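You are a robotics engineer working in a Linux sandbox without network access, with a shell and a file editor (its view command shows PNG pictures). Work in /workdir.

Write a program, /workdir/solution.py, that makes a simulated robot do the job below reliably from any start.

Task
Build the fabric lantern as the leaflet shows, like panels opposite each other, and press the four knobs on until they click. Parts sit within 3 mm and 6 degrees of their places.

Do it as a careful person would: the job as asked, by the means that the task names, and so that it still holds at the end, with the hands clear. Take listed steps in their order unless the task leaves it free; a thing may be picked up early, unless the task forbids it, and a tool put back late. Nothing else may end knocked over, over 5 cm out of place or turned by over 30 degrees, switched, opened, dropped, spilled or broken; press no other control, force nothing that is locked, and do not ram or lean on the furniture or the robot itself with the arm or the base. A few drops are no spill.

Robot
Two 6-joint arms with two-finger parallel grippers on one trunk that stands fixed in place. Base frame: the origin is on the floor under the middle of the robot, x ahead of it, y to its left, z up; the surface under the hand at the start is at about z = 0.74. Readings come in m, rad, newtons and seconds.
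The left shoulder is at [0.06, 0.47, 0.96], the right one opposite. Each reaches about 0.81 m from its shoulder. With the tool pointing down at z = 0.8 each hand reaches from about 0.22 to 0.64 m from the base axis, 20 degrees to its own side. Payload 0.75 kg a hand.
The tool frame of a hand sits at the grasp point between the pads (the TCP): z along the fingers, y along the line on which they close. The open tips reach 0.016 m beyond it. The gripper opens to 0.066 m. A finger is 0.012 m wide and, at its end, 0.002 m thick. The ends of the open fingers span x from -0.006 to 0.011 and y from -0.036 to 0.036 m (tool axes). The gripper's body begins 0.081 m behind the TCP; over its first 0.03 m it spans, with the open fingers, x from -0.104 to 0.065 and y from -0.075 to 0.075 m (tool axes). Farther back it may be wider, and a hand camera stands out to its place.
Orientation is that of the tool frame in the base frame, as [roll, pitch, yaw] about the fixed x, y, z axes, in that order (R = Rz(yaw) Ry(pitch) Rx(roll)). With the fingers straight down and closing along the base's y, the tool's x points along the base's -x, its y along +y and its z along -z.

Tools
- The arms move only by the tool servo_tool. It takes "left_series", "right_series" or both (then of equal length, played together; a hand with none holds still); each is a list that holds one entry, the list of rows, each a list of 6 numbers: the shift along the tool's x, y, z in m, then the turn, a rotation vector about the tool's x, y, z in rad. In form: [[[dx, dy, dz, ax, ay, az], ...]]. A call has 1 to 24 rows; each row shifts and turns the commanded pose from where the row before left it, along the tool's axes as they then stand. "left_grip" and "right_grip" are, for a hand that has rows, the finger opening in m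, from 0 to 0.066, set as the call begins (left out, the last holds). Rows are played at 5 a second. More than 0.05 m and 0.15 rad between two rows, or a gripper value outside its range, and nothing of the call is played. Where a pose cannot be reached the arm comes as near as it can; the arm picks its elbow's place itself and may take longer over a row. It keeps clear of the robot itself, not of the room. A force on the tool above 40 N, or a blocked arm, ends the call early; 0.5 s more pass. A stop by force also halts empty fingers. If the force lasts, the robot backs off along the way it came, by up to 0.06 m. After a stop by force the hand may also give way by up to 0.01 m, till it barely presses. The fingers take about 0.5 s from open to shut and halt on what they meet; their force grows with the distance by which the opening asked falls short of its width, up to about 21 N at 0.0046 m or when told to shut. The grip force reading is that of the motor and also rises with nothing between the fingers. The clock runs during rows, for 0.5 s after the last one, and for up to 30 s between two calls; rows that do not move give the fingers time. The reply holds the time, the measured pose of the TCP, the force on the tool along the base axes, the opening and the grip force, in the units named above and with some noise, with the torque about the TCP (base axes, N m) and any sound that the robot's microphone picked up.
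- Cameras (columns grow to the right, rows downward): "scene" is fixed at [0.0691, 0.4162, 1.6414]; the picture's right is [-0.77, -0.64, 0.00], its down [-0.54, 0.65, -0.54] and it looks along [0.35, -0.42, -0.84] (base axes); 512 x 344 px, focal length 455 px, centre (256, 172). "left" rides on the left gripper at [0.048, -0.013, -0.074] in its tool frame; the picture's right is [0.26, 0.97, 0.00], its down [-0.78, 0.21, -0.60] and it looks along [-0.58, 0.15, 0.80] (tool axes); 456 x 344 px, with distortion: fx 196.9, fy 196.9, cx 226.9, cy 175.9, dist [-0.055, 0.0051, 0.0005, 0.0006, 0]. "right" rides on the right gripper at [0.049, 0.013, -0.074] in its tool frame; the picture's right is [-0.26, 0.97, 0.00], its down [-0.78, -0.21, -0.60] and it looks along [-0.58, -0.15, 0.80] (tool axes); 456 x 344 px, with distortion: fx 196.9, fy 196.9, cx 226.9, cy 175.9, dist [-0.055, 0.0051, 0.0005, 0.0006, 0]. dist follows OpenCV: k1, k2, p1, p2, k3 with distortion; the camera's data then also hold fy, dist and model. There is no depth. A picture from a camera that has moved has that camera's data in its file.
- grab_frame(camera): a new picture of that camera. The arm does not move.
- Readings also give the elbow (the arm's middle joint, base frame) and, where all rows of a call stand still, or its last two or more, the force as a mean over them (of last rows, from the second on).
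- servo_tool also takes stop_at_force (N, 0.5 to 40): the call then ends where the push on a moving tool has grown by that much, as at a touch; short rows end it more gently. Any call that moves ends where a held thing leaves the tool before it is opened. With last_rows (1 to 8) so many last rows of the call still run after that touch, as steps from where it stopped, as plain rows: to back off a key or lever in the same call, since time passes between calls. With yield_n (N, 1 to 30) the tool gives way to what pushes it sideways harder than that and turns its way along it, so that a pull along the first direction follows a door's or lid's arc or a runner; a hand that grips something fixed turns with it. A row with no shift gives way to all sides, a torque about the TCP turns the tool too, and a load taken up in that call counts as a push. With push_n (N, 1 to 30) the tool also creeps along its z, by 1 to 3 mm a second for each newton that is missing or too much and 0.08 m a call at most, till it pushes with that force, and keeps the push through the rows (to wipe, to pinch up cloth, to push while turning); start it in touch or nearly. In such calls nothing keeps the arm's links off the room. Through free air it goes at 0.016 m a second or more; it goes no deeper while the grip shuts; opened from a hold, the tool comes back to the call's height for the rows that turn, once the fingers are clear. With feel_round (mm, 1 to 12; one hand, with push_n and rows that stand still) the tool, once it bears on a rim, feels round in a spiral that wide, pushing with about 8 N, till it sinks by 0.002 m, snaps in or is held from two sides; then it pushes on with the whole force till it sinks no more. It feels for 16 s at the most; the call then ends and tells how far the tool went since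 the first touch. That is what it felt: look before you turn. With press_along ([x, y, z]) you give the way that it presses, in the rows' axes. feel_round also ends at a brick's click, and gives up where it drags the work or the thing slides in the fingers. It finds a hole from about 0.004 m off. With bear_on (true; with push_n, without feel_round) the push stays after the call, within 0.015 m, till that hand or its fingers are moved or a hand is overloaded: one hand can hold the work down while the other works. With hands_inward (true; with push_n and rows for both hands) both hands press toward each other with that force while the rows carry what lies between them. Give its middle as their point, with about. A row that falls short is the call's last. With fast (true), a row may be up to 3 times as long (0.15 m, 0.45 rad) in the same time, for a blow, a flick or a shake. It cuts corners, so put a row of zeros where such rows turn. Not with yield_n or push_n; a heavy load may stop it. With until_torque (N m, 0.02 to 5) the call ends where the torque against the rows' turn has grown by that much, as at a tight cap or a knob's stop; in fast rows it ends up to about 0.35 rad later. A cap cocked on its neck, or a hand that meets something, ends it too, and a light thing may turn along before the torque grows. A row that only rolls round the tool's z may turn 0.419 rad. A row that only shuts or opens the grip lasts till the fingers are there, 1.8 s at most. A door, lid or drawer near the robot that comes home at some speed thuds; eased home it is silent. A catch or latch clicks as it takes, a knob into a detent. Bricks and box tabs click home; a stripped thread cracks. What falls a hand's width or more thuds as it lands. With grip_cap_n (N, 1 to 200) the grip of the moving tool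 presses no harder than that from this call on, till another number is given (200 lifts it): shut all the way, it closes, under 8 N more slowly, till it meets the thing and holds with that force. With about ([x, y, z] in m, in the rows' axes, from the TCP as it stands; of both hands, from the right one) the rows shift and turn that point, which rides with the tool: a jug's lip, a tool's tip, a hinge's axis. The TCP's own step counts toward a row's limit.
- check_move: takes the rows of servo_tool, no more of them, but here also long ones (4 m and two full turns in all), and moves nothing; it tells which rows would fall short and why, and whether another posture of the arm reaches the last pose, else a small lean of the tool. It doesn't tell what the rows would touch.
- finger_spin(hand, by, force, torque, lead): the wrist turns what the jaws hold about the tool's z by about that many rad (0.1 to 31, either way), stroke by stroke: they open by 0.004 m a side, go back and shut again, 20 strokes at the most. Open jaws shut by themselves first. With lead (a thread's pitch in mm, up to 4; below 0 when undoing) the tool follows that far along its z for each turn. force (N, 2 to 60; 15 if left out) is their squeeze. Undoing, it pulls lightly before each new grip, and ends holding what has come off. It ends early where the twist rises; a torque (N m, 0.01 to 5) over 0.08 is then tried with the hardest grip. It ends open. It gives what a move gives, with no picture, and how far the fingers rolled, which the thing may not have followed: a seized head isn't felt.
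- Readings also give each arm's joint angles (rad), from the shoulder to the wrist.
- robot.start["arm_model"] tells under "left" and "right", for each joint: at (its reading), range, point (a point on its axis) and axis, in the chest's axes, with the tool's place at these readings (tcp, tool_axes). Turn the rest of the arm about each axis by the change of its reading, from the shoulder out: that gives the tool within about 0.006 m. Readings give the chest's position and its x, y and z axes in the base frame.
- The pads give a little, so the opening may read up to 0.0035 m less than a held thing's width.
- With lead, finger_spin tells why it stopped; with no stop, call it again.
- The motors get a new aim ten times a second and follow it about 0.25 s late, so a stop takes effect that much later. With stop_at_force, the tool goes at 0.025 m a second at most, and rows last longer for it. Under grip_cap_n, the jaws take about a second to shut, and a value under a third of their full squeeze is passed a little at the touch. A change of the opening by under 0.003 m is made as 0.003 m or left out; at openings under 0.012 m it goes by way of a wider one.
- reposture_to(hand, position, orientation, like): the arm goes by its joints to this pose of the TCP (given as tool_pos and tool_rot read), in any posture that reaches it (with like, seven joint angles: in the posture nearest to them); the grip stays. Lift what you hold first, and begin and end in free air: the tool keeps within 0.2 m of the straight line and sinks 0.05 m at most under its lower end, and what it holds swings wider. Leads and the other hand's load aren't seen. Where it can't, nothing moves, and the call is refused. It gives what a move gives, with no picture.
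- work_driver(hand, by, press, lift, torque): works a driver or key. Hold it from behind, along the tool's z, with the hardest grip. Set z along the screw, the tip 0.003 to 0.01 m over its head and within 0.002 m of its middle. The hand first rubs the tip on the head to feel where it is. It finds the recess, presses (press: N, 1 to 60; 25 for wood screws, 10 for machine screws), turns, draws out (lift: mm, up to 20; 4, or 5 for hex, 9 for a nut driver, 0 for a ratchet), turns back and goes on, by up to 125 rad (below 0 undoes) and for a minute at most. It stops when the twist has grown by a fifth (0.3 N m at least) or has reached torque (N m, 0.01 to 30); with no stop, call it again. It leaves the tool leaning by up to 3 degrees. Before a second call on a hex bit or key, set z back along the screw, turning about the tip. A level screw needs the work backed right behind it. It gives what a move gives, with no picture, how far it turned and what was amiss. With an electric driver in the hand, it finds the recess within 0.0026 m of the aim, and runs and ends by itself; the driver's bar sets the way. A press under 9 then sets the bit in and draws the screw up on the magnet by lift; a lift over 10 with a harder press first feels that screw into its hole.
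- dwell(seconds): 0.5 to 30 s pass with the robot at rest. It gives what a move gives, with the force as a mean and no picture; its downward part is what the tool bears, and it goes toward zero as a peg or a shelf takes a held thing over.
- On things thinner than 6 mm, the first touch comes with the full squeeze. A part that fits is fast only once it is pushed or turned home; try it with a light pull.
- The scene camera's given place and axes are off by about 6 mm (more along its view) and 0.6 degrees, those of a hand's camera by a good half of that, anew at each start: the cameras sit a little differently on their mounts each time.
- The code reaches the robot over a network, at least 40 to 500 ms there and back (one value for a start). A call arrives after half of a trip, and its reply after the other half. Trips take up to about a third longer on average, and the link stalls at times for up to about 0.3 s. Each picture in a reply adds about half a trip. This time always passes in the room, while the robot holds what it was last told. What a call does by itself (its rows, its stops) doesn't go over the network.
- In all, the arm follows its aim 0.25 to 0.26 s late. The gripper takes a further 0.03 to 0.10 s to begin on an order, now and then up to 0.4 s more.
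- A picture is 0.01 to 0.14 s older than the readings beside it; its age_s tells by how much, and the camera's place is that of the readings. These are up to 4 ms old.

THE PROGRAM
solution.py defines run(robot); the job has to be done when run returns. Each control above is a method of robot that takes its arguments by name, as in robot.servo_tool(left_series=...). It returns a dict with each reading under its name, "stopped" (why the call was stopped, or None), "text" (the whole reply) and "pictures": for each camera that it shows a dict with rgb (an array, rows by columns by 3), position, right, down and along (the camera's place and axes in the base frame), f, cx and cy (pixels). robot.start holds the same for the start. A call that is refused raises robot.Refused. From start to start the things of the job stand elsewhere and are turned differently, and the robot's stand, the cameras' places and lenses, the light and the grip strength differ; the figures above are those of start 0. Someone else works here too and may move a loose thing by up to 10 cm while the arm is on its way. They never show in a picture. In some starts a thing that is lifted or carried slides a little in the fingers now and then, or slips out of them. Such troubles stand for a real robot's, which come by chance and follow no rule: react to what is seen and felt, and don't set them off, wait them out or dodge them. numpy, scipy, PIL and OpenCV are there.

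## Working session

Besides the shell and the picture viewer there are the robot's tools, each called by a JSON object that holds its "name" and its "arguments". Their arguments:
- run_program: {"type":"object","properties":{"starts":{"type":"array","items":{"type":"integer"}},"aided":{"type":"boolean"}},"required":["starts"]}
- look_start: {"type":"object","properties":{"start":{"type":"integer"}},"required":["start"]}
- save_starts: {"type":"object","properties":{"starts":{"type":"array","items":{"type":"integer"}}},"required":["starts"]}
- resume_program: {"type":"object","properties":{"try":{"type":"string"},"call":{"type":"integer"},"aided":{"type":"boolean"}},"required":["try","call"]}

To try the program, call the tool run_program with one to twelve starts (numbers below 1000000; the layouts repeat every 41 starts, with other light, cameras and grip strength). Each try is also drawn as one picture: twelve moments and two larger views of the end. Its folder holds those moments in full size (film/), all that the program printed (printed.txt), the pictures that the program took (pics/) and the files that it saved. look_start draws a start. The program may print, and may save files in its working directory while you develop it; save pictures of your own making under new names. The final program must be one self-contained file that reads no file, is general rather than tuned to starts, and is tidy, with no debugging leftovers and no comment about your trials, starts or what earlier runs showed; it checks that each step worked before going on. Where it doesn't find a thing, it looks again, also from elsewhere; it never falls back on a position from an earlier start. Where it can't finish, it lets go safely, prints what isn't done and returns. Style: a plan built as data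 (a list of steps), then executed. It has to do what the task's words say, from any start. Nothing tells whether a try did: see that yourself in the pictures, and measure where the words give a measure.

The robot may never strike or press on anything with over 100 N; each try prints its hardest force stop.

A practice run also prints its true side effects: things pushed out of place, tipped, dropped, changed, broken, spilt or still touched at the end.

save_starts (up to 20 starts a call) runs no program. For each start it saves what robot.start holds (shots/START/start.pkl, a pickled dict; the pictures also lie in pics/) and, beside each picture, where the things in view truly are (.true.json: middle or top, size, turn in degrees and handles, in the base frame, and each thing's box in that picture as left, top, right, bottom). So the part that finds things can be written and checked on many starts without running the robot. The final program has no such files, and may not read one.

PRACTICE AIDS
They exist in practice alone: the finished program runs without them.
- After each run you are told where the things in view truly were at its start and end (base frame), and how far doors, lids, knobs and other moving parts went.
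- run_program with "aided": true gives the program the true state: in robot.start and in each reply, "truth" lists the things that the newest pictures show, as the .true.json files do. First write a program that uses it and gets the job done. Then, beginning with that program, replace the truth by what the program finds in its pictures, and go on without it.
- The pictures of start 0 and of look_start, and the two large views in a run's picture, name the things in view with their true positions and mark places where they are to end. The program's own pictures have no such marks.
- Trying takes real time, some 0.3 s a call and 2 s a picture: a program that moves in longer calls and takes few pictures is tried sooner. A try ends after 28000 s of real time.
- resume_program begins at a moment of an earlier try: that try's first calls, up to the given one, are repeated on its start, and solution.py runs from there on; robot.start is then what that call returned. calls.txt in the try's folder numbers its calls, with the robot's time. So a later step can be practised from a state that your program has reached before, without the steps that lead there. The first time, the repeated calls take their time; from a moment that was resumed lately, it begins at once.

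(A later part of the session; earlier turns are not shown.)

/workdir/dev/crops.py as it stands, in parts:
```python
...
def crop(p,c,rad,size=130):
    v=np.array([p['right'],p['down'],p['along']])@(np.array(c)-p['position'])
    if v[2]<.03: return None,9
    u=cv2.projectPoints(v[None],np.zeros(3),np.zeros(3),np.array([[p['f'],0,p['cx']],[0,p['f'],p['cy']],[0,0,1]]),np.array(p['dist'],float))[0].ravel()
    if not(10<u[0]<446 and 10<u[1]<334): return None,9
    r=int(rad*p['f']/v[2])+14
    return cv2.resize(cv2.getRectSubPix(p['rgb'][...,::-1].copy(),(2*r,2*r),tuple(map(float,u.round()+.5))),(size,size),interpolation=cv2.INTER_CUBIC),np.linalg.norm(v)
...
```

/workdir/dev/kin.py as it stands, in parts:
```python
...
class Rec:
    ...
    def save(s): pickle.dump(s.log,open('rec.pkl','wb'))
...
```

```bash
cd /workdir; cat src/f_world.py; cat dev/mont.py; ls runs/055_start293/pics | sed -n 780,830p | grep png | tr '\n' ' '
```

```text
# ------------------------------------------------------------------------------------------------- world

class World:
    """All frames with their joint covariance, and the things that are known to be there."""

    def __init__(self):
        self.covariance = np.zeros((0, 0))
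        self.frames, self.things, self.arms = [], [], []
        self.templates = [Template(kind, np.eye(4)) for kind in KIT]
        self.templates += [Template(kind, rest) for kind, rests in POSTURES.items() for rest in rests if is_lying(rest)]
        self.lost_around, self.lost_at = {}, {}
        self.unseen = np.ones(len(CELLS))
        self.is_table, self.is_paper = np.zeros((2, len(CELLS)), bool)
        self.leaflet, self.brink_votes = CELLS[:0], np.zeros(len(BRINK))
        self.looks = 0

    def allot(self, frame, deviation):
        slot = slice(len(self.covariance), len(self.covariance) + len(deviation))
        self.covariance = np.pad(self.covariance, (0, len(deviation)))
        self.covariance[slot, slot] = np.diag(np.square(deviation))
        self.frames.append(frame)
        return slot

    def fade(self, frame, keep):
        self.covariance[frame.slot] *= keep
        self.covariance[:, frame.slot] *= keep

    def add(self, kind, parent, local, deviation, about=None):
        thing = Thing(self, kind, parent, local, np.zeros(6))
        thing.loosen(deviation, about)
        self.things.append(thing)
        return thing

    def forget(self, thing):
        """Gives a thing up as lost; the search for it will begin around its last place."""
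        self.things = [other for other in self.things if not other.rides_on(thing)]
        self.lost_at[thing.kind] = self.looks
        self.lost_around[thing.kind] = np.clip(thing.middle[:2] + [[-0.13], [0.13]], AREA[0], AREA[1] - 0.05)
        self.unseen = np.maximum(self.unseen, 0.1 + np.exp(-(norm((CELLS - thing.middle)[:, :2], axis=1) / 0.13) ** 2))

    def all(self, *kinds):
        return [thing for thing in self.things if thing.kind in kinds]

    def bodies(self, *leave_out):
        return [thing.body for thing in self.things if not any(map(thing.rides_on, leave_out))]

    def relation(self, frame, viewer):
        """The frame's pose as the viewer has it, that pose's slopes by the state, and its covariance."""
        H = adjoint(inv(frame.pose)) @ (frame.motion() - viewer.motion())
        return inv(viewer.pose) @ frame.pose, H, H @ self.covariance @ H.T

    def absorb(self, frame, camera, match):
        """The Kalman update for a measured pose of the frame in the camera."""
        floor = np.diag(np.repeat([0.0005 * norm(match.pose[:3, 3]), 0.001], 3) ** 2)
        information = np.linalg.solve(np.eye(6) + match.information @ floor, match.information)
        total = np.zeros(len(self.covariance))
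        for _ in range(3):
            X, H, S = self.relation(frame, camera)
            gain = self.covariance @ H.T @ np.linalg.solve(np.eye(6) + information @ S, information)
            change = gain @ (twist_of(inv(X) @ match.pose) + H @ total) - total
            total += change
            for each in self.frames:
                each.correct(change[each.slot])
            if abs(change).max() < 0.004:
                break
        self.covariance -= gain @ (H @ self.covariance)
        self.covariance = (self.covariance + self.covariance.T) / 2

    def scene(self, arm, leave_out=None):
        """All that the arm's camera may see."""
        return [t.body for t in self.things if t is not leave_out] + arm.bodies()[:1] + arm.other.bodies()

    def matcher(self, arm, picture, kind, leave_out=None, riders=()):
        back = inv(arm.camera.pose)
        return Matcher(picture, kind, [Body(k, back @ T) for k, T in self.scene(arm, leave_out)], riders)

    def track(self, arm, picture, thing):
        """Measures a known thing anew, or counts a miss where it should show and does not."""
        if thing.kind in PANELS and not thing.identified:
            self.read_fabric(arm, picture, thing)
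        if thing.posture_unknown and not thing.parent:
            self.read_posture(arm, picture, thing)
        X, _, S = self.relation(thing, arm.camera)
        matcher = self.matcher(arm, picture, thing.kind, thing)
        searches = 3 if thing.holder else 1
        match = matcher.fit(X, S, searches)
        if match is None or match.count < 6:
            return
        if match.quality < 0.8 and not thing.seat:
            play, about = thing.play(6, 0.07)
            A = adjoint(inv(thing.pose) @ about) * play
            wider = matcher.fit(X, S + A @ A.T, searches)
            needed = max(0.75, match.quality + max(0.15, 4 / min(wider.count, match.count)))
            if wider.quality > needed and wider.share > 0.3 and wider.colour > 0.4:
                thing.loosen(play, about)
                match = wider
        if match.quality > 0.6 + 0.2 * (match.share < 0.3) and match.colour > 0.2:
            self.absorb(thing, arm.camera, match)
            thing.seen, thing.sightings, thing.misses = self.looks, thing.sightings + 1, 0
            if thing.kind is POST and not thing.seat and not thing.posture_unknown:
                self.read_grooves(arm, picture, thing)
        elif match.colour < (0.35 if match.share > 0.5 else 0.15 * (match.count > 25)):
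            there, _, gone = matcher.likeness(X)
            thing.misses += 2 if gone > there + 0.5 else 0.5 if there < 0.4 else 0.2

    def read_posture(self, arm, picture, thing):
        """Weighs the ways in which a fallen thing may lie by the edges, colours and marks that bear them out.

        Where the cameras get no near and full view of it, a poorer one has to do.
        """
        middle, camera = apply(thing.pose, thing.kind.solids[0].middle), arm.camera.pose
        leniency = np.clip(thing.close_looks - 4, 0, 12)
        if norm(middle - camera[:3, 3]) > 0.18 + 1.5 * thing.kind.radius + 0.012 * leniency:
            return
        yaws = bearing(thing.likeliest) + np.linspace(0, 2 * np.pi, 2 if thing.kind is POST else 16, endpoint=False)
        support = up(RACK_TOP * MM * (thing.kind is POST and middle[2] > TABLE + RACK_TOP * MM))
        poses = [support @ on_table(*middle[:2], yaw) @ rest for rest in POSTURES[thing.kind]
                 for yaw in (yaws if is_lying(rest) else [0])]
        matcher, votes = self.matcher(arm, picture, thing.kind, thing), []
        for T in poses:
            A = adjoint(inv(T) @ pose(middle)) * spread(3, 1, 0.01, 0.1 * is_lying(T))
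            match = matcher.fit(inv(camera) @ T, A @ A.T)
            if match is None or match.share < 0.7 - 0.02 * leniency:
                return
            as_expected = tilt(inv(T) @ thing.likeliest) < 0.55
            votes.append(match.count * (match.quality - 0.6) + 50 * matcher.likeness(match.pose)[1]
                         + 16 * mark_clue(picture, matcher.bodies(match.pose)) + 6 * as_expected)
        thing.posture_votes.append(votes)
        best = poses[np.sum(thing.posture_votes, 0).argmax()]
        thing.attach(None, spread(3, 0.1, 0.001, 0.15 * is_lying(best)), best, pose(middle))
        thing.fallen = thing.posture_unknown or tilt(best) > 1

    def read_fabric(self, arm, picture, panel):
        panel.clues += fabric_clue(picture, arm.camera.pose, self.scene(arm), panel.pose)
        if abs(panel.clues[0]) > 0.2:
            panel.kind = RED_PANEL if panel.clues[0] > 0 else CREAM_PANEL
        panel.identified = abs(panel.clues[0]) > 0.9

    def read_grooves(self, arm, picture, post):
        """Numbers a post's sides so that the first two have the grooves; a held post keeps its numbers."""
        clues = post.clues + groove_clues(picture, arm.camera.pose, self.scene(arm), post.pose)
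        turns = 0 if post.holder else max(range(4), key=lambda k: np.roll(clues, -k) @ [1, 1, -1, -1])
        post.rename_sides(turn_z(turns * QUARTER))
        post.clues = np.roll(clues, -turns)
        post.identified = not post.unread_sides

    def unexplained(self, arm, picture, margin=3):
        """A mask of the pixels that show nothing known."""
        grid = np.dstack(np.meshgrid(*(np.arange(1.5, size, 4) for size in picture.size)))
        near = cast(self.matcher(arm, picture, None).others, picture.rays(grid.reshape(-1, 2)))[0]
        free = cv2.resize(np.uint8(near == 0).reshape(grid.shape[:2]), picture.size, interpolation=cv2.INTER_NEAREST)
        return cv2.erode(free, np.ones((margin, margin)))

    def admit(self, arm, picture, kind, T):
        """Adds a thing near the guessed pose if the picture bears it out; less will do after a long search.

        A post may lie on top of a rack.
        """
        if kind is POST and any(gap(Body(kind, T), rack.body, 0) < -3 * MM for rack in self.all(*RIDERS)):
            sight = arm.camera.pose[:3, 3] - apply(T, kind.middle)
            T = pose(sight * RACK_TOP * MM / sight[2]) @ T
        deviation = spread(3 + 0.06 * kind.radius / MM, 0.1, 0.001, 0.1 * (kind.folds > 0 or is_lying(T)))
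        about = pose(apply(T, kind.middle))
        A, H = adjoint(inv(T) @ about) * deviation, adjoint(inv(T)) @ arm.camera.motion()
        matcher = self.matcher(arm, picture, kind, riders=RIDERS.get(kind, ()))
        X = inv(arm.camera.pose) @ T
        S = H @ self.covariance @ H.T + 100 * A @ A.T
        sideways = matcher.slopes(X, np.array([kind.middle] * 2), np.eye(2))
        held = np.vstack([sideways / norm(sideways @ A, axis=1)[:, None], 10 * adjoint(T)[5]])
        S -= S @ held.T @ np.linalg.solve(np.eye(3) + held @ S @ held.T, held @ S)
        match = matcher.fit(X, (S + S.T) / 2)
        if kind in RIDERS:
            least_outline, least_in_all = max(0.87 - 0.004 * self.looks, 0.75), 1.42
        else:
            leniency = np.interp(self.looks - self.lost_at.get(kind, 0), (10, 30), (0, 0.1))
            least_outline, least_in_all = 0.7 - leniency, 1.6 - 2 * leniency
        if match is None or match.colour < least_outline or match.share < 0.5:
            return False
        within, around, _ = matcher.likeness(match.pose)
        if within + match.colour < least_in_all or around < 0.65:
            return False
        if any(gap(Body(kind, T), t.body, 0) < -8 * MM or norm(t.middle - about[:3, 3]) < 0.018 for t in self.things):
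            return False
        thing = self.add(kind, None, T, 10 * deviation * [1, 1, 0.1, 0.1, 0.1, 0.5], about)
        self.absorb(thing, arm.camera, match)
        thing.seen, thing.sightings = self.looks, 1
        if kind in self.lost_around and kind in POSTURES:
            thing.tumble(thing.pose)
        for rider, local in RIDERS.get(kind, ()):
            lean = [0, 0, 0, 0.05 * (rider in PANELS), 0, 0]
            self.add(rider, thing, local, spread(1.2, 0.3, 0.004, 0.02) + lean)
        return True

    def discover(self, arm, picture):
        """Searches a picture for what is missing. A lost thing may be lying, and gets a second search nearby."""
        free = None
        for template, nearby in itertools.product(self.templates, (True, False)):
            kind, missing = template.kind, KIT.get(template.kind, 4) - len(self.all(template.kind))
            if missing > 0 and (kind in self.lost_around or not (nearby or is_lying(template.rest))):
                free = self.unexplained(arm, picture) if free is None else free
                area = self.lost_around[kind] if nearby else AREA
                for T in template.guesses(picture, arm.camera.pose, free, area, missing + 2):
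                    if missing and self.admit(arm, picture, kind, T):
                        missing, free = missing - 1, None

    def observe(self, arm, picture):
        self.looks += 1
        if arm.opening > 15 * MM:
            X, _, S = self.relation(arm.hand, arm.camera)
            match = Matcher(picture, finger_shapes(FINGER_EDGES, arm.opening, False), []).fit(X, S)
            if match and match.colour > 0.4:
                arm.finger_looks += 1
                self.absorb(arm.hand, arm.camera, match._replace(information=match.information / arm.finger_looks))
        eye = arm.camera.pose[:3, 3]
        for thing in sorted(self.things, key=lambda t: norm(t.middle - eye) / t.kind.radius):
            self.track(arm, picture, thing)
        for thing in self.things:
            built_in = any(part.seat and part.rides_on(thing) for part in self.things)
            in_rack = thing.kind in RIDERS or thing.parent
            patience = min(1 + 2 * thing.sightings, 6) if in_rack else min(thing.sightings, 2)
            if thing.misses >= patience and not built_in and not thing.holder:
                self.forget(thing)
        self.discover(arm, picture)
        self.map_table(arm, picture)

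    def map_table(self, arm, picture):
        eye, brink = arm.camera.pose[:3, 3], BRINK.reshape(-1, 3)
        pixels, shows = in_view(picture, arm.camera.pose, self.scene(arm), brink)
        votes = (sample(picture.cues[GREEN], pixels) - 0.3) * shows / norm(brink - eye, axis=1) ** 2
        self.brink_votes = 0.95 * self.brink_votes + votes.reshape(len(BRINK), -1).sum(1)
        pixels, shows = in_view(picture, arm.camera.pose, self.scene(arm), CELLS)
        sharp, green = shows * sharpness(eye, CELLS), sample(picture.cues[GREEN], pixels)
        self.unseen *= 1 - sharp
        self.is_table |= shows & (green > 0.8)
        self.is_table &= (sharp < 0.5) | (green > 0.1)
        self.is_paper |= shows & (sample(picture.cues[WHITE], pixels) > 0.7)
        paper = np.uint8(self.is_paper & ~self.is_table & (CELLS[:, 0] > 0.55)).reshape(GRID.shape[:2])
        self.leaflet = GRID[cv2.morphologyEx(paper, cv2.MORPH_OPEN, np.ones((1, 3))) > 0]

    def shows_bare(self, arm, body):
        """Whether the arm's last picture shows bare table under and around a body; the map is corrected if not."""
        spots = apply(body.pose, RANDOM.choice(body.kind.points, 200)) + RANDOM.uniform(-0.012, 0.012, (200, 3))
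        spots[:, 2] = TABLE
        pixels, shows = in_view(arm.picture, arm.camera.pose, self.scene(arm), spots)
        hidden = sample(np.float32(self.unexplained(arm, arm.picture, 9)), pixels) < 1
        bare = np.mean(shows & ~hidden & (sample(arm.picture.cues[GREEN], pixels) < 0.2)) < 0.04
        self.is_table &= bare | (cdist(CELLS, spots).min(1) > 0.03)
        return bare

    @property
    def covered(self):
        """Which cells lie amid the table but under something."""
        table = np.uint8(self.is_table).reshape(GRID.shape[:2])
        whole = cv2.morphologyEx(table, cv2.MORPH_CLOSE, np.ones((1, 15)), borderValue=0)
        return (whole > table).ravel() & ~self.is_paper

    @property
    def table_edge(self):
        """The x at which the table begins."""
        return BRINK[np.cumsum(self.brink_votes - 1e-6).argmin(), 0, 0]


def sharpness(eye, cells):
    """The chance that a small thing on these cells of the table is noticed from the eye."""
    return np.clip(2.2 - 4 * norm(cells - eye, axis=1), 0, 0.75)


class Room:
    """What a moving arm has to keep clear of: bodies, its stand, a floor, side walls and the leaning leaflet."""

    def __init__(self, world, bodies, floor=TABLE):
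        self.bodies, self.floor, self.leaflet = [*bodies, Body(STAND, on_table(0, 0))], floor, world.leaflet[:, :2]
        self.middles = np.array([apply(T, kind.middle) for kind, T in self.bodies])
        self.radii = np.array([kind.radius for kind, _ in self.bodies])

    def clearance(self, body, enough):
        points = apply(body.pose, body.kind.points)
        enough = min(enough, points[:, 2].min() - self.floor, SIDE_WALL - abs(points[:, 1]).max())
        feet = points[:, :2] - np.outer(points[:, 2] - TABLE, [0.55, 0])
        enough = min(enough, cdist(feet[feet[:, 0] > 0.53], self.leaflet).min(initial=1) - 0.015)
        distances = norm(self.middles - apply(body.pose, body.kind.middle), axis=1) - self.radii - body.kind.radius
        for number in np.flatnonzero(distances < max(enough, 0)):
            enough = gap(body, self.bodies[number], enough)
        return enough
import sys,glob,os
from PIL import Image, ImageDraw
d='runs/'+sys.argv[1];lo,hi=int(sys.argv[2]),int(sys.argv[3]);s=float(sys.argv[4]) if len(sys.argv)>4 else .8
ps=[p for p in sorted(glob.glob(d+'/pics/*.png'),key=lambda p:int(os.path.basename(p).split('_')[0])) if lo<=int(os.path.basename(p).split('_')[0])<=hi]
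w,h=int(456*s),int(344*s);c=min(len(ps),int(1600//w))
M=Image.new('RGB',(w*c,h*((len(ps)+c-1)//c)))
for i,p in enumerate(ps):
    im=Image.open(p).convert('RGB').resize((w,h),Image.LANCZOS); ImageDraw.Draw(im).text((4,4),os.path.basename(p),fill=(255,255,0)); M.paste(im,(w*(i%c),h*(i//c)))
M.save('/workdir/v/a.png')
```

```bash
cd /workdir; ls runs/055_start293/pics | grep png | sort -n | awk -F_ '$1>=370 && $1<=420' | tr '\n' ' '; python dev/mont.py 055_start293 380 410 0.85; ls runs/055_start293/film; cat runs/055_start293/pics/397_right.json | head -c 1500
```

```text
372_right.png 382_left.png 383_right.png 388_left.png 389_right.png 392_left.png 393_right.png 397_right.png 402_left.png 403_right.png 406_left.png 407_right.png 409_left.png 410_right.png 414_left.png 415_right.png 420_left.png 00_0s.png
01_58s.png
02_100s.png
03_166s.png
04_236s.png
05_377s.png
06_522s.png
07_758s.png
08_889s.png
09_1099s.png
10_1286s.png
11_1572s.png
{"position": [0.2537, -0.1287, 1.1111], "right": [-0.988, -0.1544, -0.0111], "down": [-0.1285, 0.7781, 0.6149], "along": [-0.0863, 0.6089, -0.7886], "f": 196.9, "cx": 226.9, "cy": 175.9, "fy": 196.9, "dist": [-0.055, 0.0051, 0.0005, 0.0006, 0], "model": "radial", "age_s": 0.048}
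```

View /workdir/v/a.png

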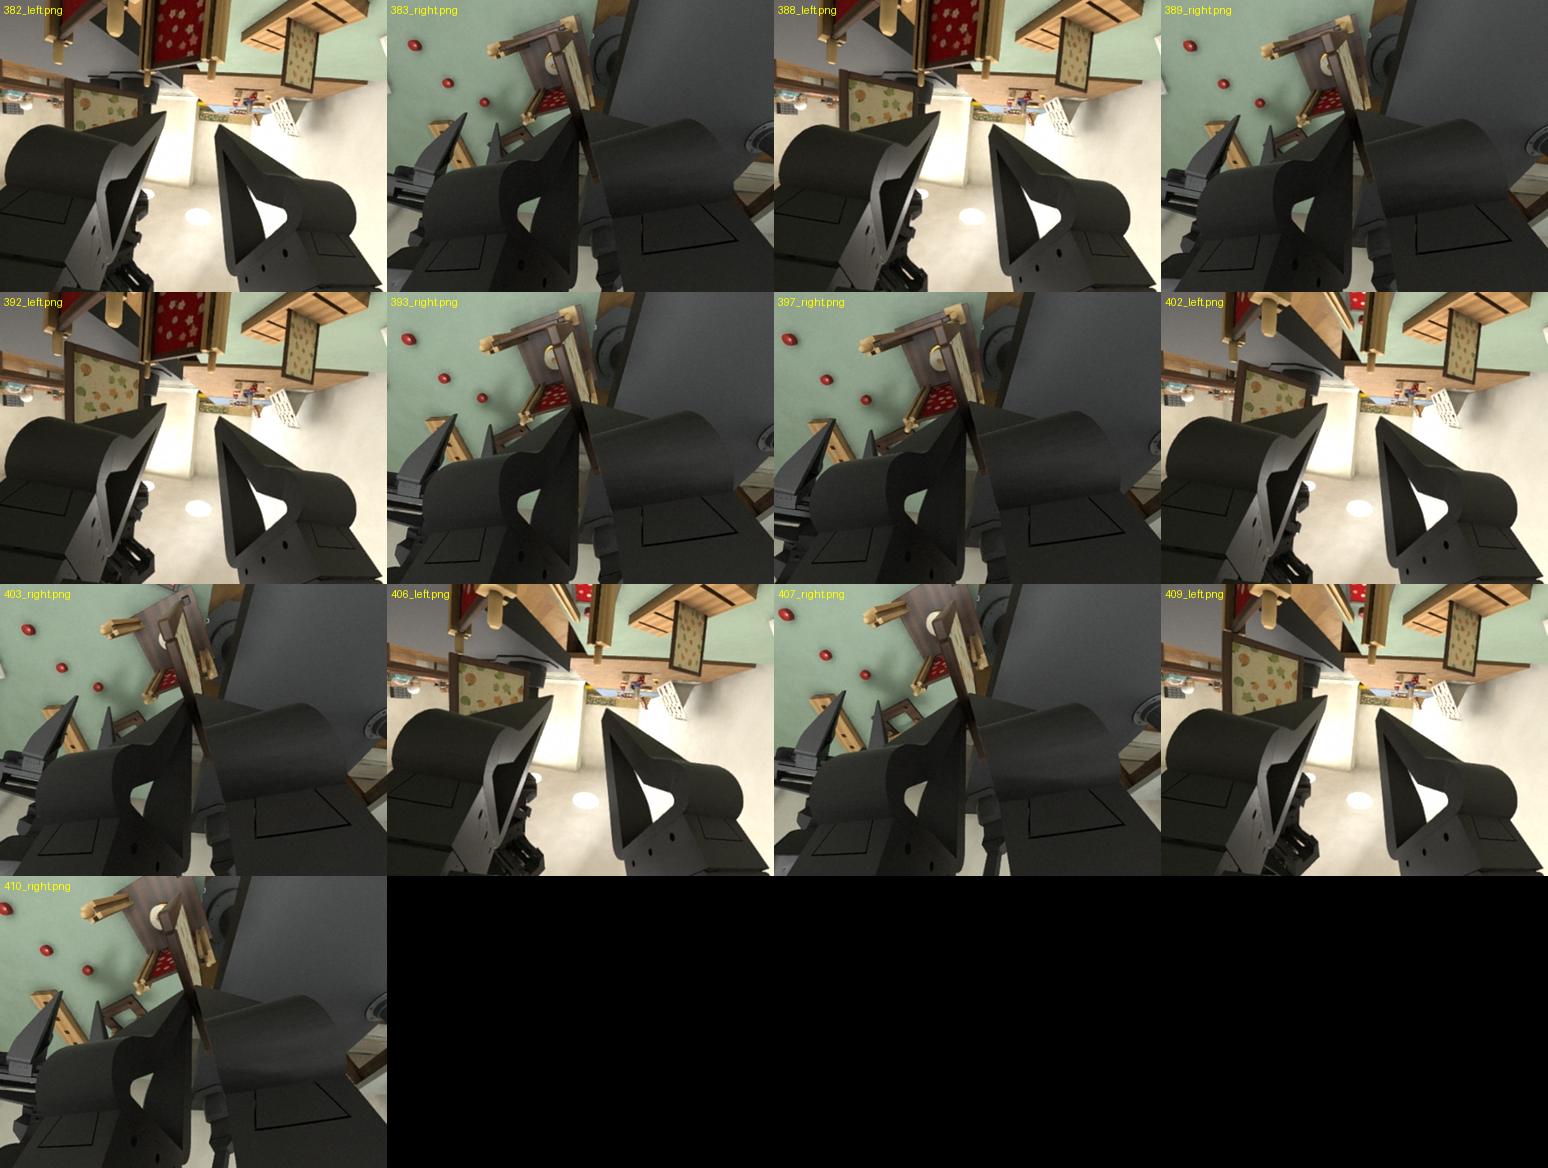

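```bash
cd /workdir; cmp solution.py dev/final_055.py && cat > solution.py <<'EOF'
def run(robot):
    print(robot.start["text"][:1500])
    for c in ("left","right","scene"):
        robot.grab_frame(camera=c)
EOF
```

```text
(no output)
```

{"name": "resume_program", "arguments": {"try": "055_start293", "call": 354}}

```text
start 293: the program ran to its end; ended at 674 s after 3 calls; force stops 0; side effects: lantern panel3 is still touched; picture: runs/056_start293/film.png
truly, at the start (base frame, m): lantern base middle [0.474, -0.084, 0.752], turned -94.0 degrees; brass candle cup middle [0.346, -0.135, 0.75], turned -128.0 degrees; battery candle middle [0.42, 0.041, 0.769], turned -103.0 degrees; grooved post middle [0.571, 0.307, 0.835], turned -169.0 degrees; red lantern panel middle [0.528, -0.25, 0.815], turned -34.0 degrees; grooved post middle [0.581, 0.256, 0.835], turned 101.0 degrees; cream lantern panel middle [0.505, -0.284, 0.815], turned -34.0 degrees; grooved post middle [0.59, 0.205, 0.835], turned 101.0 degrees; red lantern panel middle [0.478, -0.324, 0.815], turned -34.0 degrees; grooved post middle [0.6, 0.154, 0.835], turned -169.0 degrees; cream lantern panel middle [0.447, -0.369, 0.815], turned -34.0 degrees; lantern top frame middle [0.394, 0.205, 0.768], turned -145.0 degrees; red knob middle [0.281, -0.051, 0.749], turned -16.0 degrees; red knob middle [0.472, 0.055, 0.749], turned -171.0 degrees; red knob middle [0.554, 0.017, 0.749], turned 1.0 degrees; red knob middle [0.607, -0.058, 0.749], turned -129.0 degrees
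truly, at the end (base frame, m): lantern base middle [0.297, -0.065, 0.752], turned -66.0 degrees; brass candle cup middle [0.297, -0.064, 0.767], turned -129.0 degrees; battery candle middle [0.297, -0.064, 0.79], turned 45.0 degrees; grooved post middle [0.321, 0.005, 0.836], turned -156.0 degrees; red lantern panel middle [0.276, -0.014, 0.833], turned 23.0 degrees; grooved post middle [0.229, -0.034, 0.836], turned -66.0 degrees; cream lantern panel middle [0.505, -0.284, 0.815], turned -34.0 degrees; grooved post middle [0.274, -0.136, 0.836], turned 24.0 degrees; red lantern panel middle [0.32, -0.115, 0.833], turned 25.0 degrees; grooved post middle [0.365, -0.095, 0.836], turned 114.0 degrees; cream lantern panel middle [0.251, -0.085, 0.842], turned 114.0 degrees; lantern top frame middle [0.394, 0.205, 0.768], turned -145.0 degrees; red knob middle [0.472, 0.055, 0.749], turned -171.0 degrees; red knob middle [0.554, 0.017, 0.749], turned 1.0 degrees; red knob middle [0.607, -0.058, 0.749], turned -129.0 degrees; panel block middle [0.49, -0.306, 0.752], turned -124.0 degrees
t: 673.5
left_tool_pos: [0.3579, -0.013, 0.9699]
left_tool_rot: [2.853, 1.033, 0.89]
left_wrist_force: [-0.3, 1.8, 1.1]
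left_torque: [0.02, -0.01, 0.03]
left_opening: 0.0342
left_grasp_force: 0.1
left_joint angles: [0.73, 0.536, 0.0, 1.443, 1.19, 1.058, -1.946]
left_elbow: [0.2121, 0.3341, 1.1872]
right_tool_pos: [0.244, -0.0757, 0.9152]
right_tool_rot: [-3.122, 0.023, -1.154]
right_wrist_force: [-1.4, -0.4, 7.4]
right_torque: [0.37, -0.13, -0.08]
right_opening: 0.0038
right_grasp_force: 33.6
right_joint angles: [1.133, 0.319, 0.0, 1.63, 0.005, 1.164, -0.857]
right_elbow: [0.124, -0.3341, 1.2258]
right joints allow a turn about the tool's z of: [3.84, -2.094]
chest position: [-0.0, -0.0001, 0.9601]
chest axes: [[1.0, 0.0, 0.0001], [0.0, 1.0, -0.0001], [-0.0001, 0.0001, 1.0]]
```

```bash
cd /workdir; cp dev/final_055.py solution.py; ls runs/056_start293/pics | tail -8; python - <<'EOF'
from PIL import Image
import glob
ps=sorted(glob.glob('runs/056_start293/pics/*.png'))[-3:]
print(ps)
M=Image.new('RGB',(1824,1376))
for i,p in enumerate(ps):
    im=Image.open(p).convert('RGB'); im=im.resize((912,688),Image.LANCZOS); M.paste(im,(912*(i%2),688*(i//2)))
im=Image.open('runs/055_start293/pics/402_left.png').convert('RGB').resize((912,688),Image.LANCZOS); M.paste(im,(912,688))
M.save('v/a.png')
EOF
```

```text
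402_left.json
402_left.png
403_right.json
403_right.png
404_scene.json
404_scene.png
['runs/056_start293/pics/402_left.png', 'runs/056_start293/pics/403_right.png', 'runs/056_start293/pics/404_scene.png']
```

View /workdir/v/a.png

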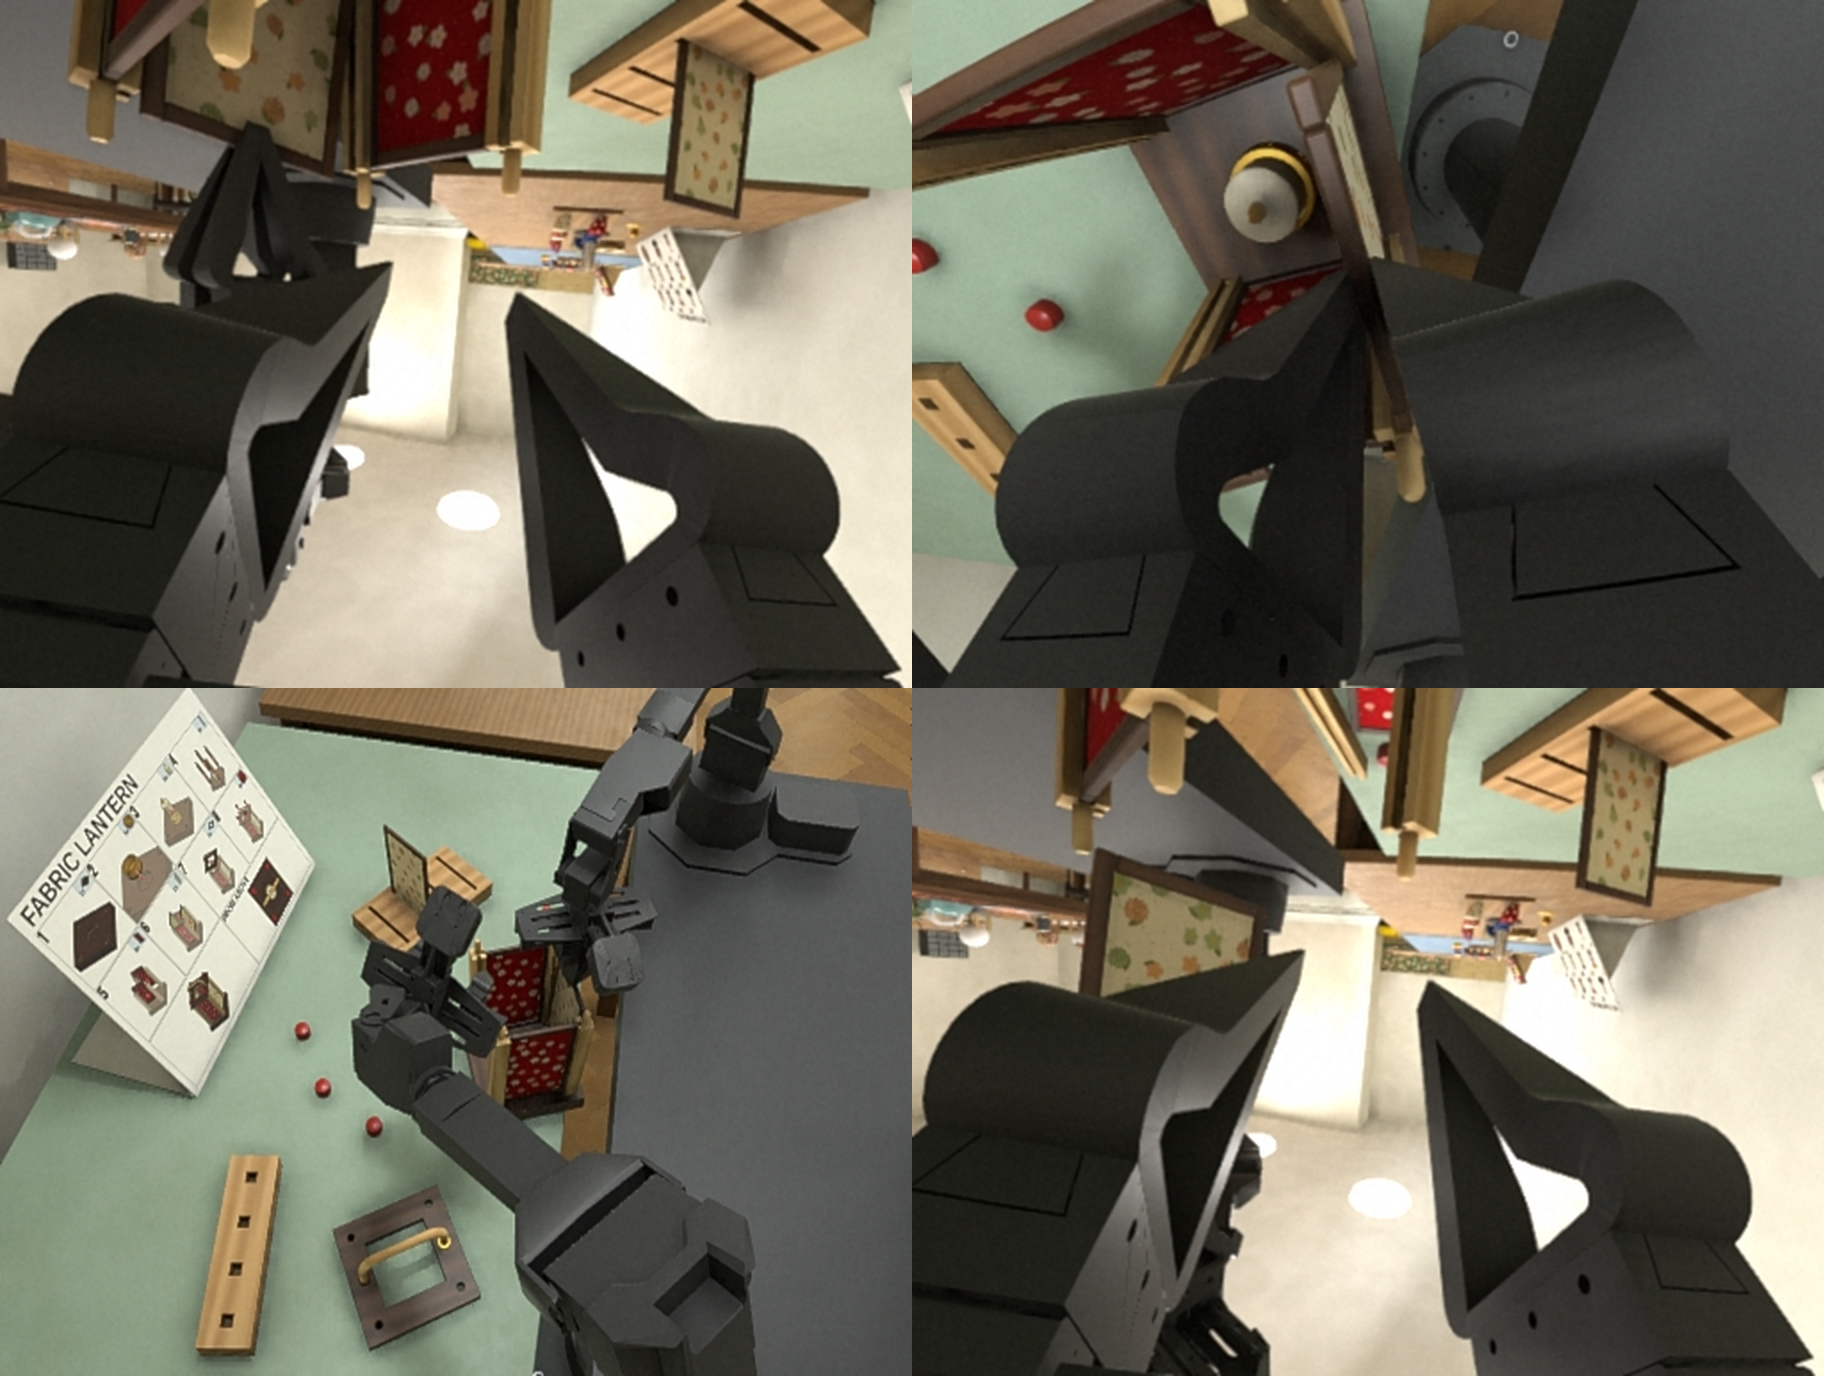

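```bash
cd /workdir; python - <<'EOF'
from PIL import Image
M=Image.new('RGB',(1800,1000))
for i,p in enumerate(['389_right','393_right','397_right']):
    im=Image.open(f'runs/055_start293/pics/{p}.png').convert('RGB').crop((170,10,290,210)).resize((600,1000),Image.BICUBIC); 
    im=im.point(lambda v:int(255*(v/255)**0.65)); M.paste(im,(600*i,0))
M.save('v/a.png')
EOF
cat > solution.py <<'EOF'
def run(robot):
    r=robot.servo_tool(right_series=[[[0.0]*6]*3], right_grip=0.02)
    print(r["right_tool_pos"])
    for c in ("left","right"):
        robot.grab_frame(camera=c)
    r=robot.servo_tool(right_series=[[[0,0,-0.01,0,0,0]]*5])
    for c in ("left","right"):
        robot.grab_frame(camera=c)
EOF
grep -n "PANEL\|SOCKET\|^POST" src/b_*.py | head -40; grep -n "HANDLING\b" -A14 src/h_planning.py | head -50
```

```text
5:TENON, SOCKET, BASE_TOP, POST_LENGTH, PIN, PLATE, HANDLE = 16, 50, 24, 140, 19, 8, 50
103:CORNERS = [(-SOCKET, -SOCKET), (SOCKET, -SOCKET), (SOCKET, SOCKET), (-SOCKET, SOCKET)]
112:POST = Kind("post", 1,
117:RED_PANEL, CREAM_PANEL = PANELS = tuple(
128:POST_RACK = Kind("post rack", 2, Solid(PALE, box(105, 30, 0, RACK_TOP)))
129:PANEL_RACK = Kind("panel rack", 2, Solid(PALE, box(100, 55, 0, RACK_TOP)))
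32:HANDLING = {
33-    BASE: Handling(45, 60, 0, 0, [grasp for out in (-45.5, 45.5)
34-                                  for grasp in grasps(22, 4, range(-24, 25, 8), (-9, 0, 9), out)]),
35-    CUP: Handling(44, 62, 6, 20, grasps(14, 18, range(-30, 41, 10))),
36-    CANDLE: Handling(36, 56, 17, 31, grasps(30, 18, range(-30, 51, 10))),
37-    POST: Handling(18, 34, 16, 30, [(cost + extra, T) for height, extra in ((130, 1.5), (105, 0))
38-                                    for cost, T in grasps(height, 4, range(-45, 81, 5))]),
39-    RED_PANEL: Handling(5, 24, 140, 173, grasps(130, 2, range(-50, 51, 5))),
40-    TOP: Handling(10, 34, 19, 33, grasps(44, 2, range(-24, 25, 6), range(-30, 31, 6))),
41-    KNOB: Handling(21.6, 40, 6.5, 20.5, grasps(9.5, 18, range(-32, 41, 8))),
42-}
43:HANDLING[CREAM_PANEL] = HANDLING[RED_PANEL]
44-# A round part in a tight or distant spot is taken with the fingers less open and more aslant.
45:IN_A_PINCH = {kind: HANDLING[kind]._replace(opening=HANDLING[kind].width + 10,
46-                                            grasps=grasps(height, 36, range(-48, 73, 8)))
47-              for kind, height in ((CUP, 14), (CANDLE, 30), (KNOB, 9.5))}
48-FALLEN_GRASPS = {
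49-    kind: [grasp for height in heights for grasp in grasps(height, yaws, range(-156, 157, 6))]
50-    for kind, yaws, heights in ((CUP, 2, [10]), (CANDLE, 2, [22]), (KNOB, 2, [8]), (POST, 4, [45, 75, 105, 130]))}
51-# How a fallen part may be let go: aslant so that it tips upright, else on its side, else upside down as it was.
52-RELEASES = {kind: [Goal(cost, resting(kind, turn_y(slant)))
53-                   for cost, slant in ((6, 0.35), (20, QUARTER), (26, 1.88), (45, np.pi))]
54-            for kind in (CUP, CANDLE, KNOB)}
55-RELEASES[POST] = [Goal(25, T) for T in POSTURES[POST][0] @ [turn_z(side * QUARTER) for side in range(4)]]
56-PRESSING = Handling(0, 0, 0, 0, grasps(20.4, 18, range(-18, 19, 6), range(-12, 13, 12)))
57-
58-
59-def turnings(kind, T):
--
87:    return HANDLING[thing.kind].hover * MM if thing.parent.kind is BASE else LIFT
88-
89-
90-def stations(T, rise):
91-    """The hand's poses around a grasp at T: backed off along the fingers, and raised with the thing."""
92-    return [T, up(rise) @ T, T @ up(-STANDOFF), T @ up(-STANDOFF / 2), up(rise / 2) @ T]
93-
94-
95-def strain(q):
96-    """A cost for postures in which the arm is hard to steer."""
97-    if not within_limits(q):
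98-        return np.inf
99-    straight_elbow, straight_wrist = max(0.95 - q[2], 0) / 0.35, max(0.6 - q[4], 0) / 0.3
100-    return 2 * straight_elbow**2 + (q[3] / 0.7) ** 2 + straight_wrist**2 + (q[5] / 2.5) ** 2
101-
--
120:    handling, room = handling or HANDLING[thing.kind], Room(world, [*world.bodies(thing), *beside])
121-    lift, start = lift_of(thing), thing.pose if start is None else start
122-
123-    @by_pose
124-    def awkward(arm, T, rise):
```

View /workdir/v/a.png

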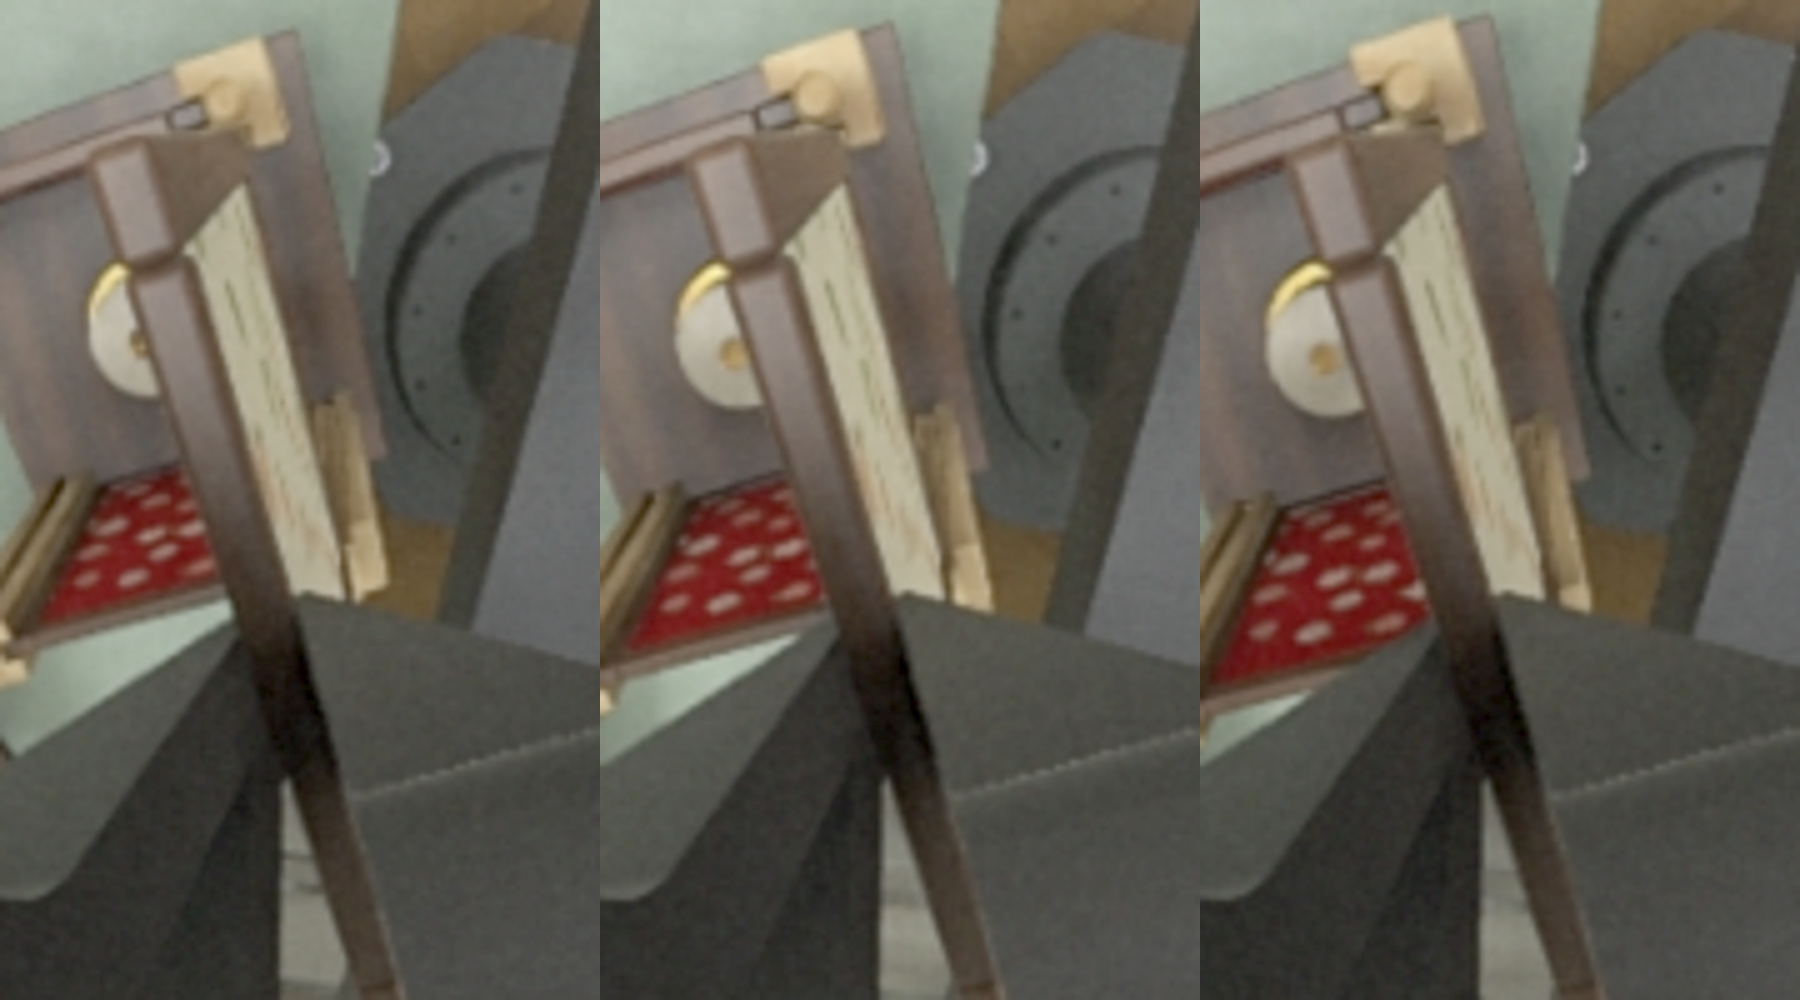

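{"name": "resume_program", "arguments": {"try": "055_start293", "call": 354}}

```text
start 293: the program ran to its end; ended at 678 s after 6 calls; force stops 0; side effects: none; picture: runs/057_start293/film.png
truly, at the start (base frame, m): lantern base middle [0.474, -0.084, 0.752], turned -94.0 degrees; brass candle cup middle [0.346, -0.135, 0.75], turned -128.0 degrees; battery candle middle [0.42, 0.041, 0.769], turned -103.0 degrees; grooved post middle [0.571, 0.307, 0.835], turned -169.0 degrees; red lantern panel middle [0.528, -0.25, 0.815], turned -34.0 degrees; grooved post middle [0.581, 0.256, 0.835], turned 101.0 degrees; cream lantern panel middle [0.505, -0.284, 0.815], turned -34.0 degrees; grooved post middle [0.59, 0.205, 0.835], turned 101.0 degrees; red lantern panel middle [0.478, -0.324, 0.815], turned -34.0 degrees; grooved post middle [0.6, 0.154, 0.835], turned -169.0 degrees; cream lantern panel middle [0.447, -0.369, 0.815], turned -34.0 degrees; lantern top frame middle [0.394, 0.205, 0.768], turned -145.0 degrees; red knob middle [0.281, -0.051, 0.749], turned -16.0 degrees; red knob middle [0.472, 0.055, 0.749], turned -171.0 degrees; red knob middle [0.554, 0.017, 0.749], turned 1.0 degrees; red knob middle [0.607, -0.058, 0.749], turned -129.0 degrees
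truly, at the end (base frame, m): lantern base middle [0.297, -0.065, 0.752], turned -66.0 degrees; brass candle cup middle [0.297, -0.064, 0.767], turned -129.0 degrees; battery candle middle [0.297, -0.064, 0.79], turned 45.0 degrees; grooved post middle [0.321, 0.005, 0.836], turned -156.0 degrees; red lantern panel middle [0.276, -0.014, 0.833], turned 23.0 degrees; grooved post middle [0.229, -0.034, 0.836], turned -66.0 degrees; cream lantern panel middle [0.505, -0.284, 0.815], turned -34.0 degrees; grooved post middle [0.274, -0.135, 0.836], turned 24.0 degrees; red lantern panel middle [0.32, -0.114, 0.833], turned 24.0 degrees; grooved post middle [0.365, -0.094, 0.836], turned 114.0 degrees; cream lantern panel middle [0.251, -0.084, 0.842], turned 114.0 degrees; lantern top frame middle [0.394, 0.205, 0.768], turned -145.0 degrees; red knob middle [0.472, 0.055, 0.749], turned -171.0 degrees; red knob middle [0.554, 0.017, 0.749], turned 1.0 degrees; red knob middle [0.607, -0.058, 0.749], turned -129.0 degrees; panel block middle [0.49, -0.306, 0.752], turned -124.0 degrees
[0.2439, -0.0762, 0.9152]
```

```bash
cd /workdir; sed -n 103,127p src/b_*.py; cat > solution.py <<'EOF'
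def run(robot):
    def go(rows):
        r=robot.servo_tool(right_series=[rows+[[0.0]*6]])
        print(r["right_tool_pos"], r["right_tool_rot"], r["right_wrist_force"])
        robot.grab_frame(camera="right")
    go([[0,0,0,0,0,0.04]]*2)
    go([[0,0,0,0,0,-0.04]]*4)
    go([[0,0,0,0,0,0.04]]*2)
    go([[0,0.002,0,-0.02,0,0]]*2)
    go([[0,-0.002,0,0.02,0,0]]*4)
    go([[0,0.002,0,-0.02,0,0]]*2)
EOF
```

```text
CORNERS = [(-SOCKET, -SOCKET), (SOCKET, -SOCKET), (SOCKET, SOCKET), (-SOCKET, SOCKET)]
BASE = Kind("base", 4, Solid(WALNUT, box(68, 68, 0, BASE_TOP), holes=[
    lathe((23, 18), (23, BASE_TOP), sides=24), *(box(6.4, 6.4, 7, BASE_TOP, at) for at in CORNERS)]))
CUP = Kind("cup", 0, Solid(BRASS, lathe((20, 0), (22, 2), (22, 20), sides=24),
                           holes=[lathe((18.7, 3), (18.7, 20), sides=24)]))
CANDLE = Kind("candle", 0, Solid(WHITE, lathe((16, 0), (17.9, 2), (17.9, 38.5), sides=24)),
              Solid(BRASS, lathe((2, 38.5), (5, 46), (1, 59), sides=6), rough=True))
KNOB = Kind("knob", 0, Solid(RED, lathe((10, 0), (10.8, 2), (10.8, 14), (6, 17), (1, 18)),
                             holes=[lathe((4.5, 0), (4.5, 12), sides=8)]))
POST = Kind("post", 1,
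            Solid(PALE, box(9, 9, 0, POST_LENGTH),
                  holes=[box(2.25, 3, 0, POST_LENGTH, (6.75, 0)), box(3, 2.25, 0, POST_LENGTH, (0, 6.75))]),
            Solid(PALE, box(6, 6, 1.2 - TENON, 0), box(4.8, 4.8, -TENON, 0)),
            Solid(PALE, lathe((4, POST_LENGTH), (4, POST_LENGTH + 15.5), (2.6, POST_LENGTH + PIN), sides=12)))
RED_PANEL, CREAM_PANEL = PANELS = tuple(
    Kind(name, 2, Solid(WALNUT, box(45, 2.5, 0, 139, bevel=0.8), holes=[box(37, 2.5, 8, 131)]),
         Solid(fabric, box(37, 0.5, 8, 131)))
    for name, fabric in (("red panel", RED), ("cream panel", CREAM)))
TOP = Kind("top frame", 2,
           Solid(WALNUT, box(68, 68, 0, PLATE), holes=[
               box(37, 37, 0, PLATE), *(lathe((4.7, 0), (4.7, PLATE), at=at, sides=12) for at in CORNERS)]),
           Solid(PALE, lathe((4.9, -36), (4.9, 36), at=(HANDLE, 0), sides=12)[:, ::-1]),
           *(Solid(PALE, lathe((9, PLATE), (6, 46), at=(50 * end, 0), sides=8),
                   box(6, 5, 45, 56, (42 * end, 0)), rough=True) for end in (-1, 1)))
RACK_TOP, STAND_FRONT = 24, 190
```

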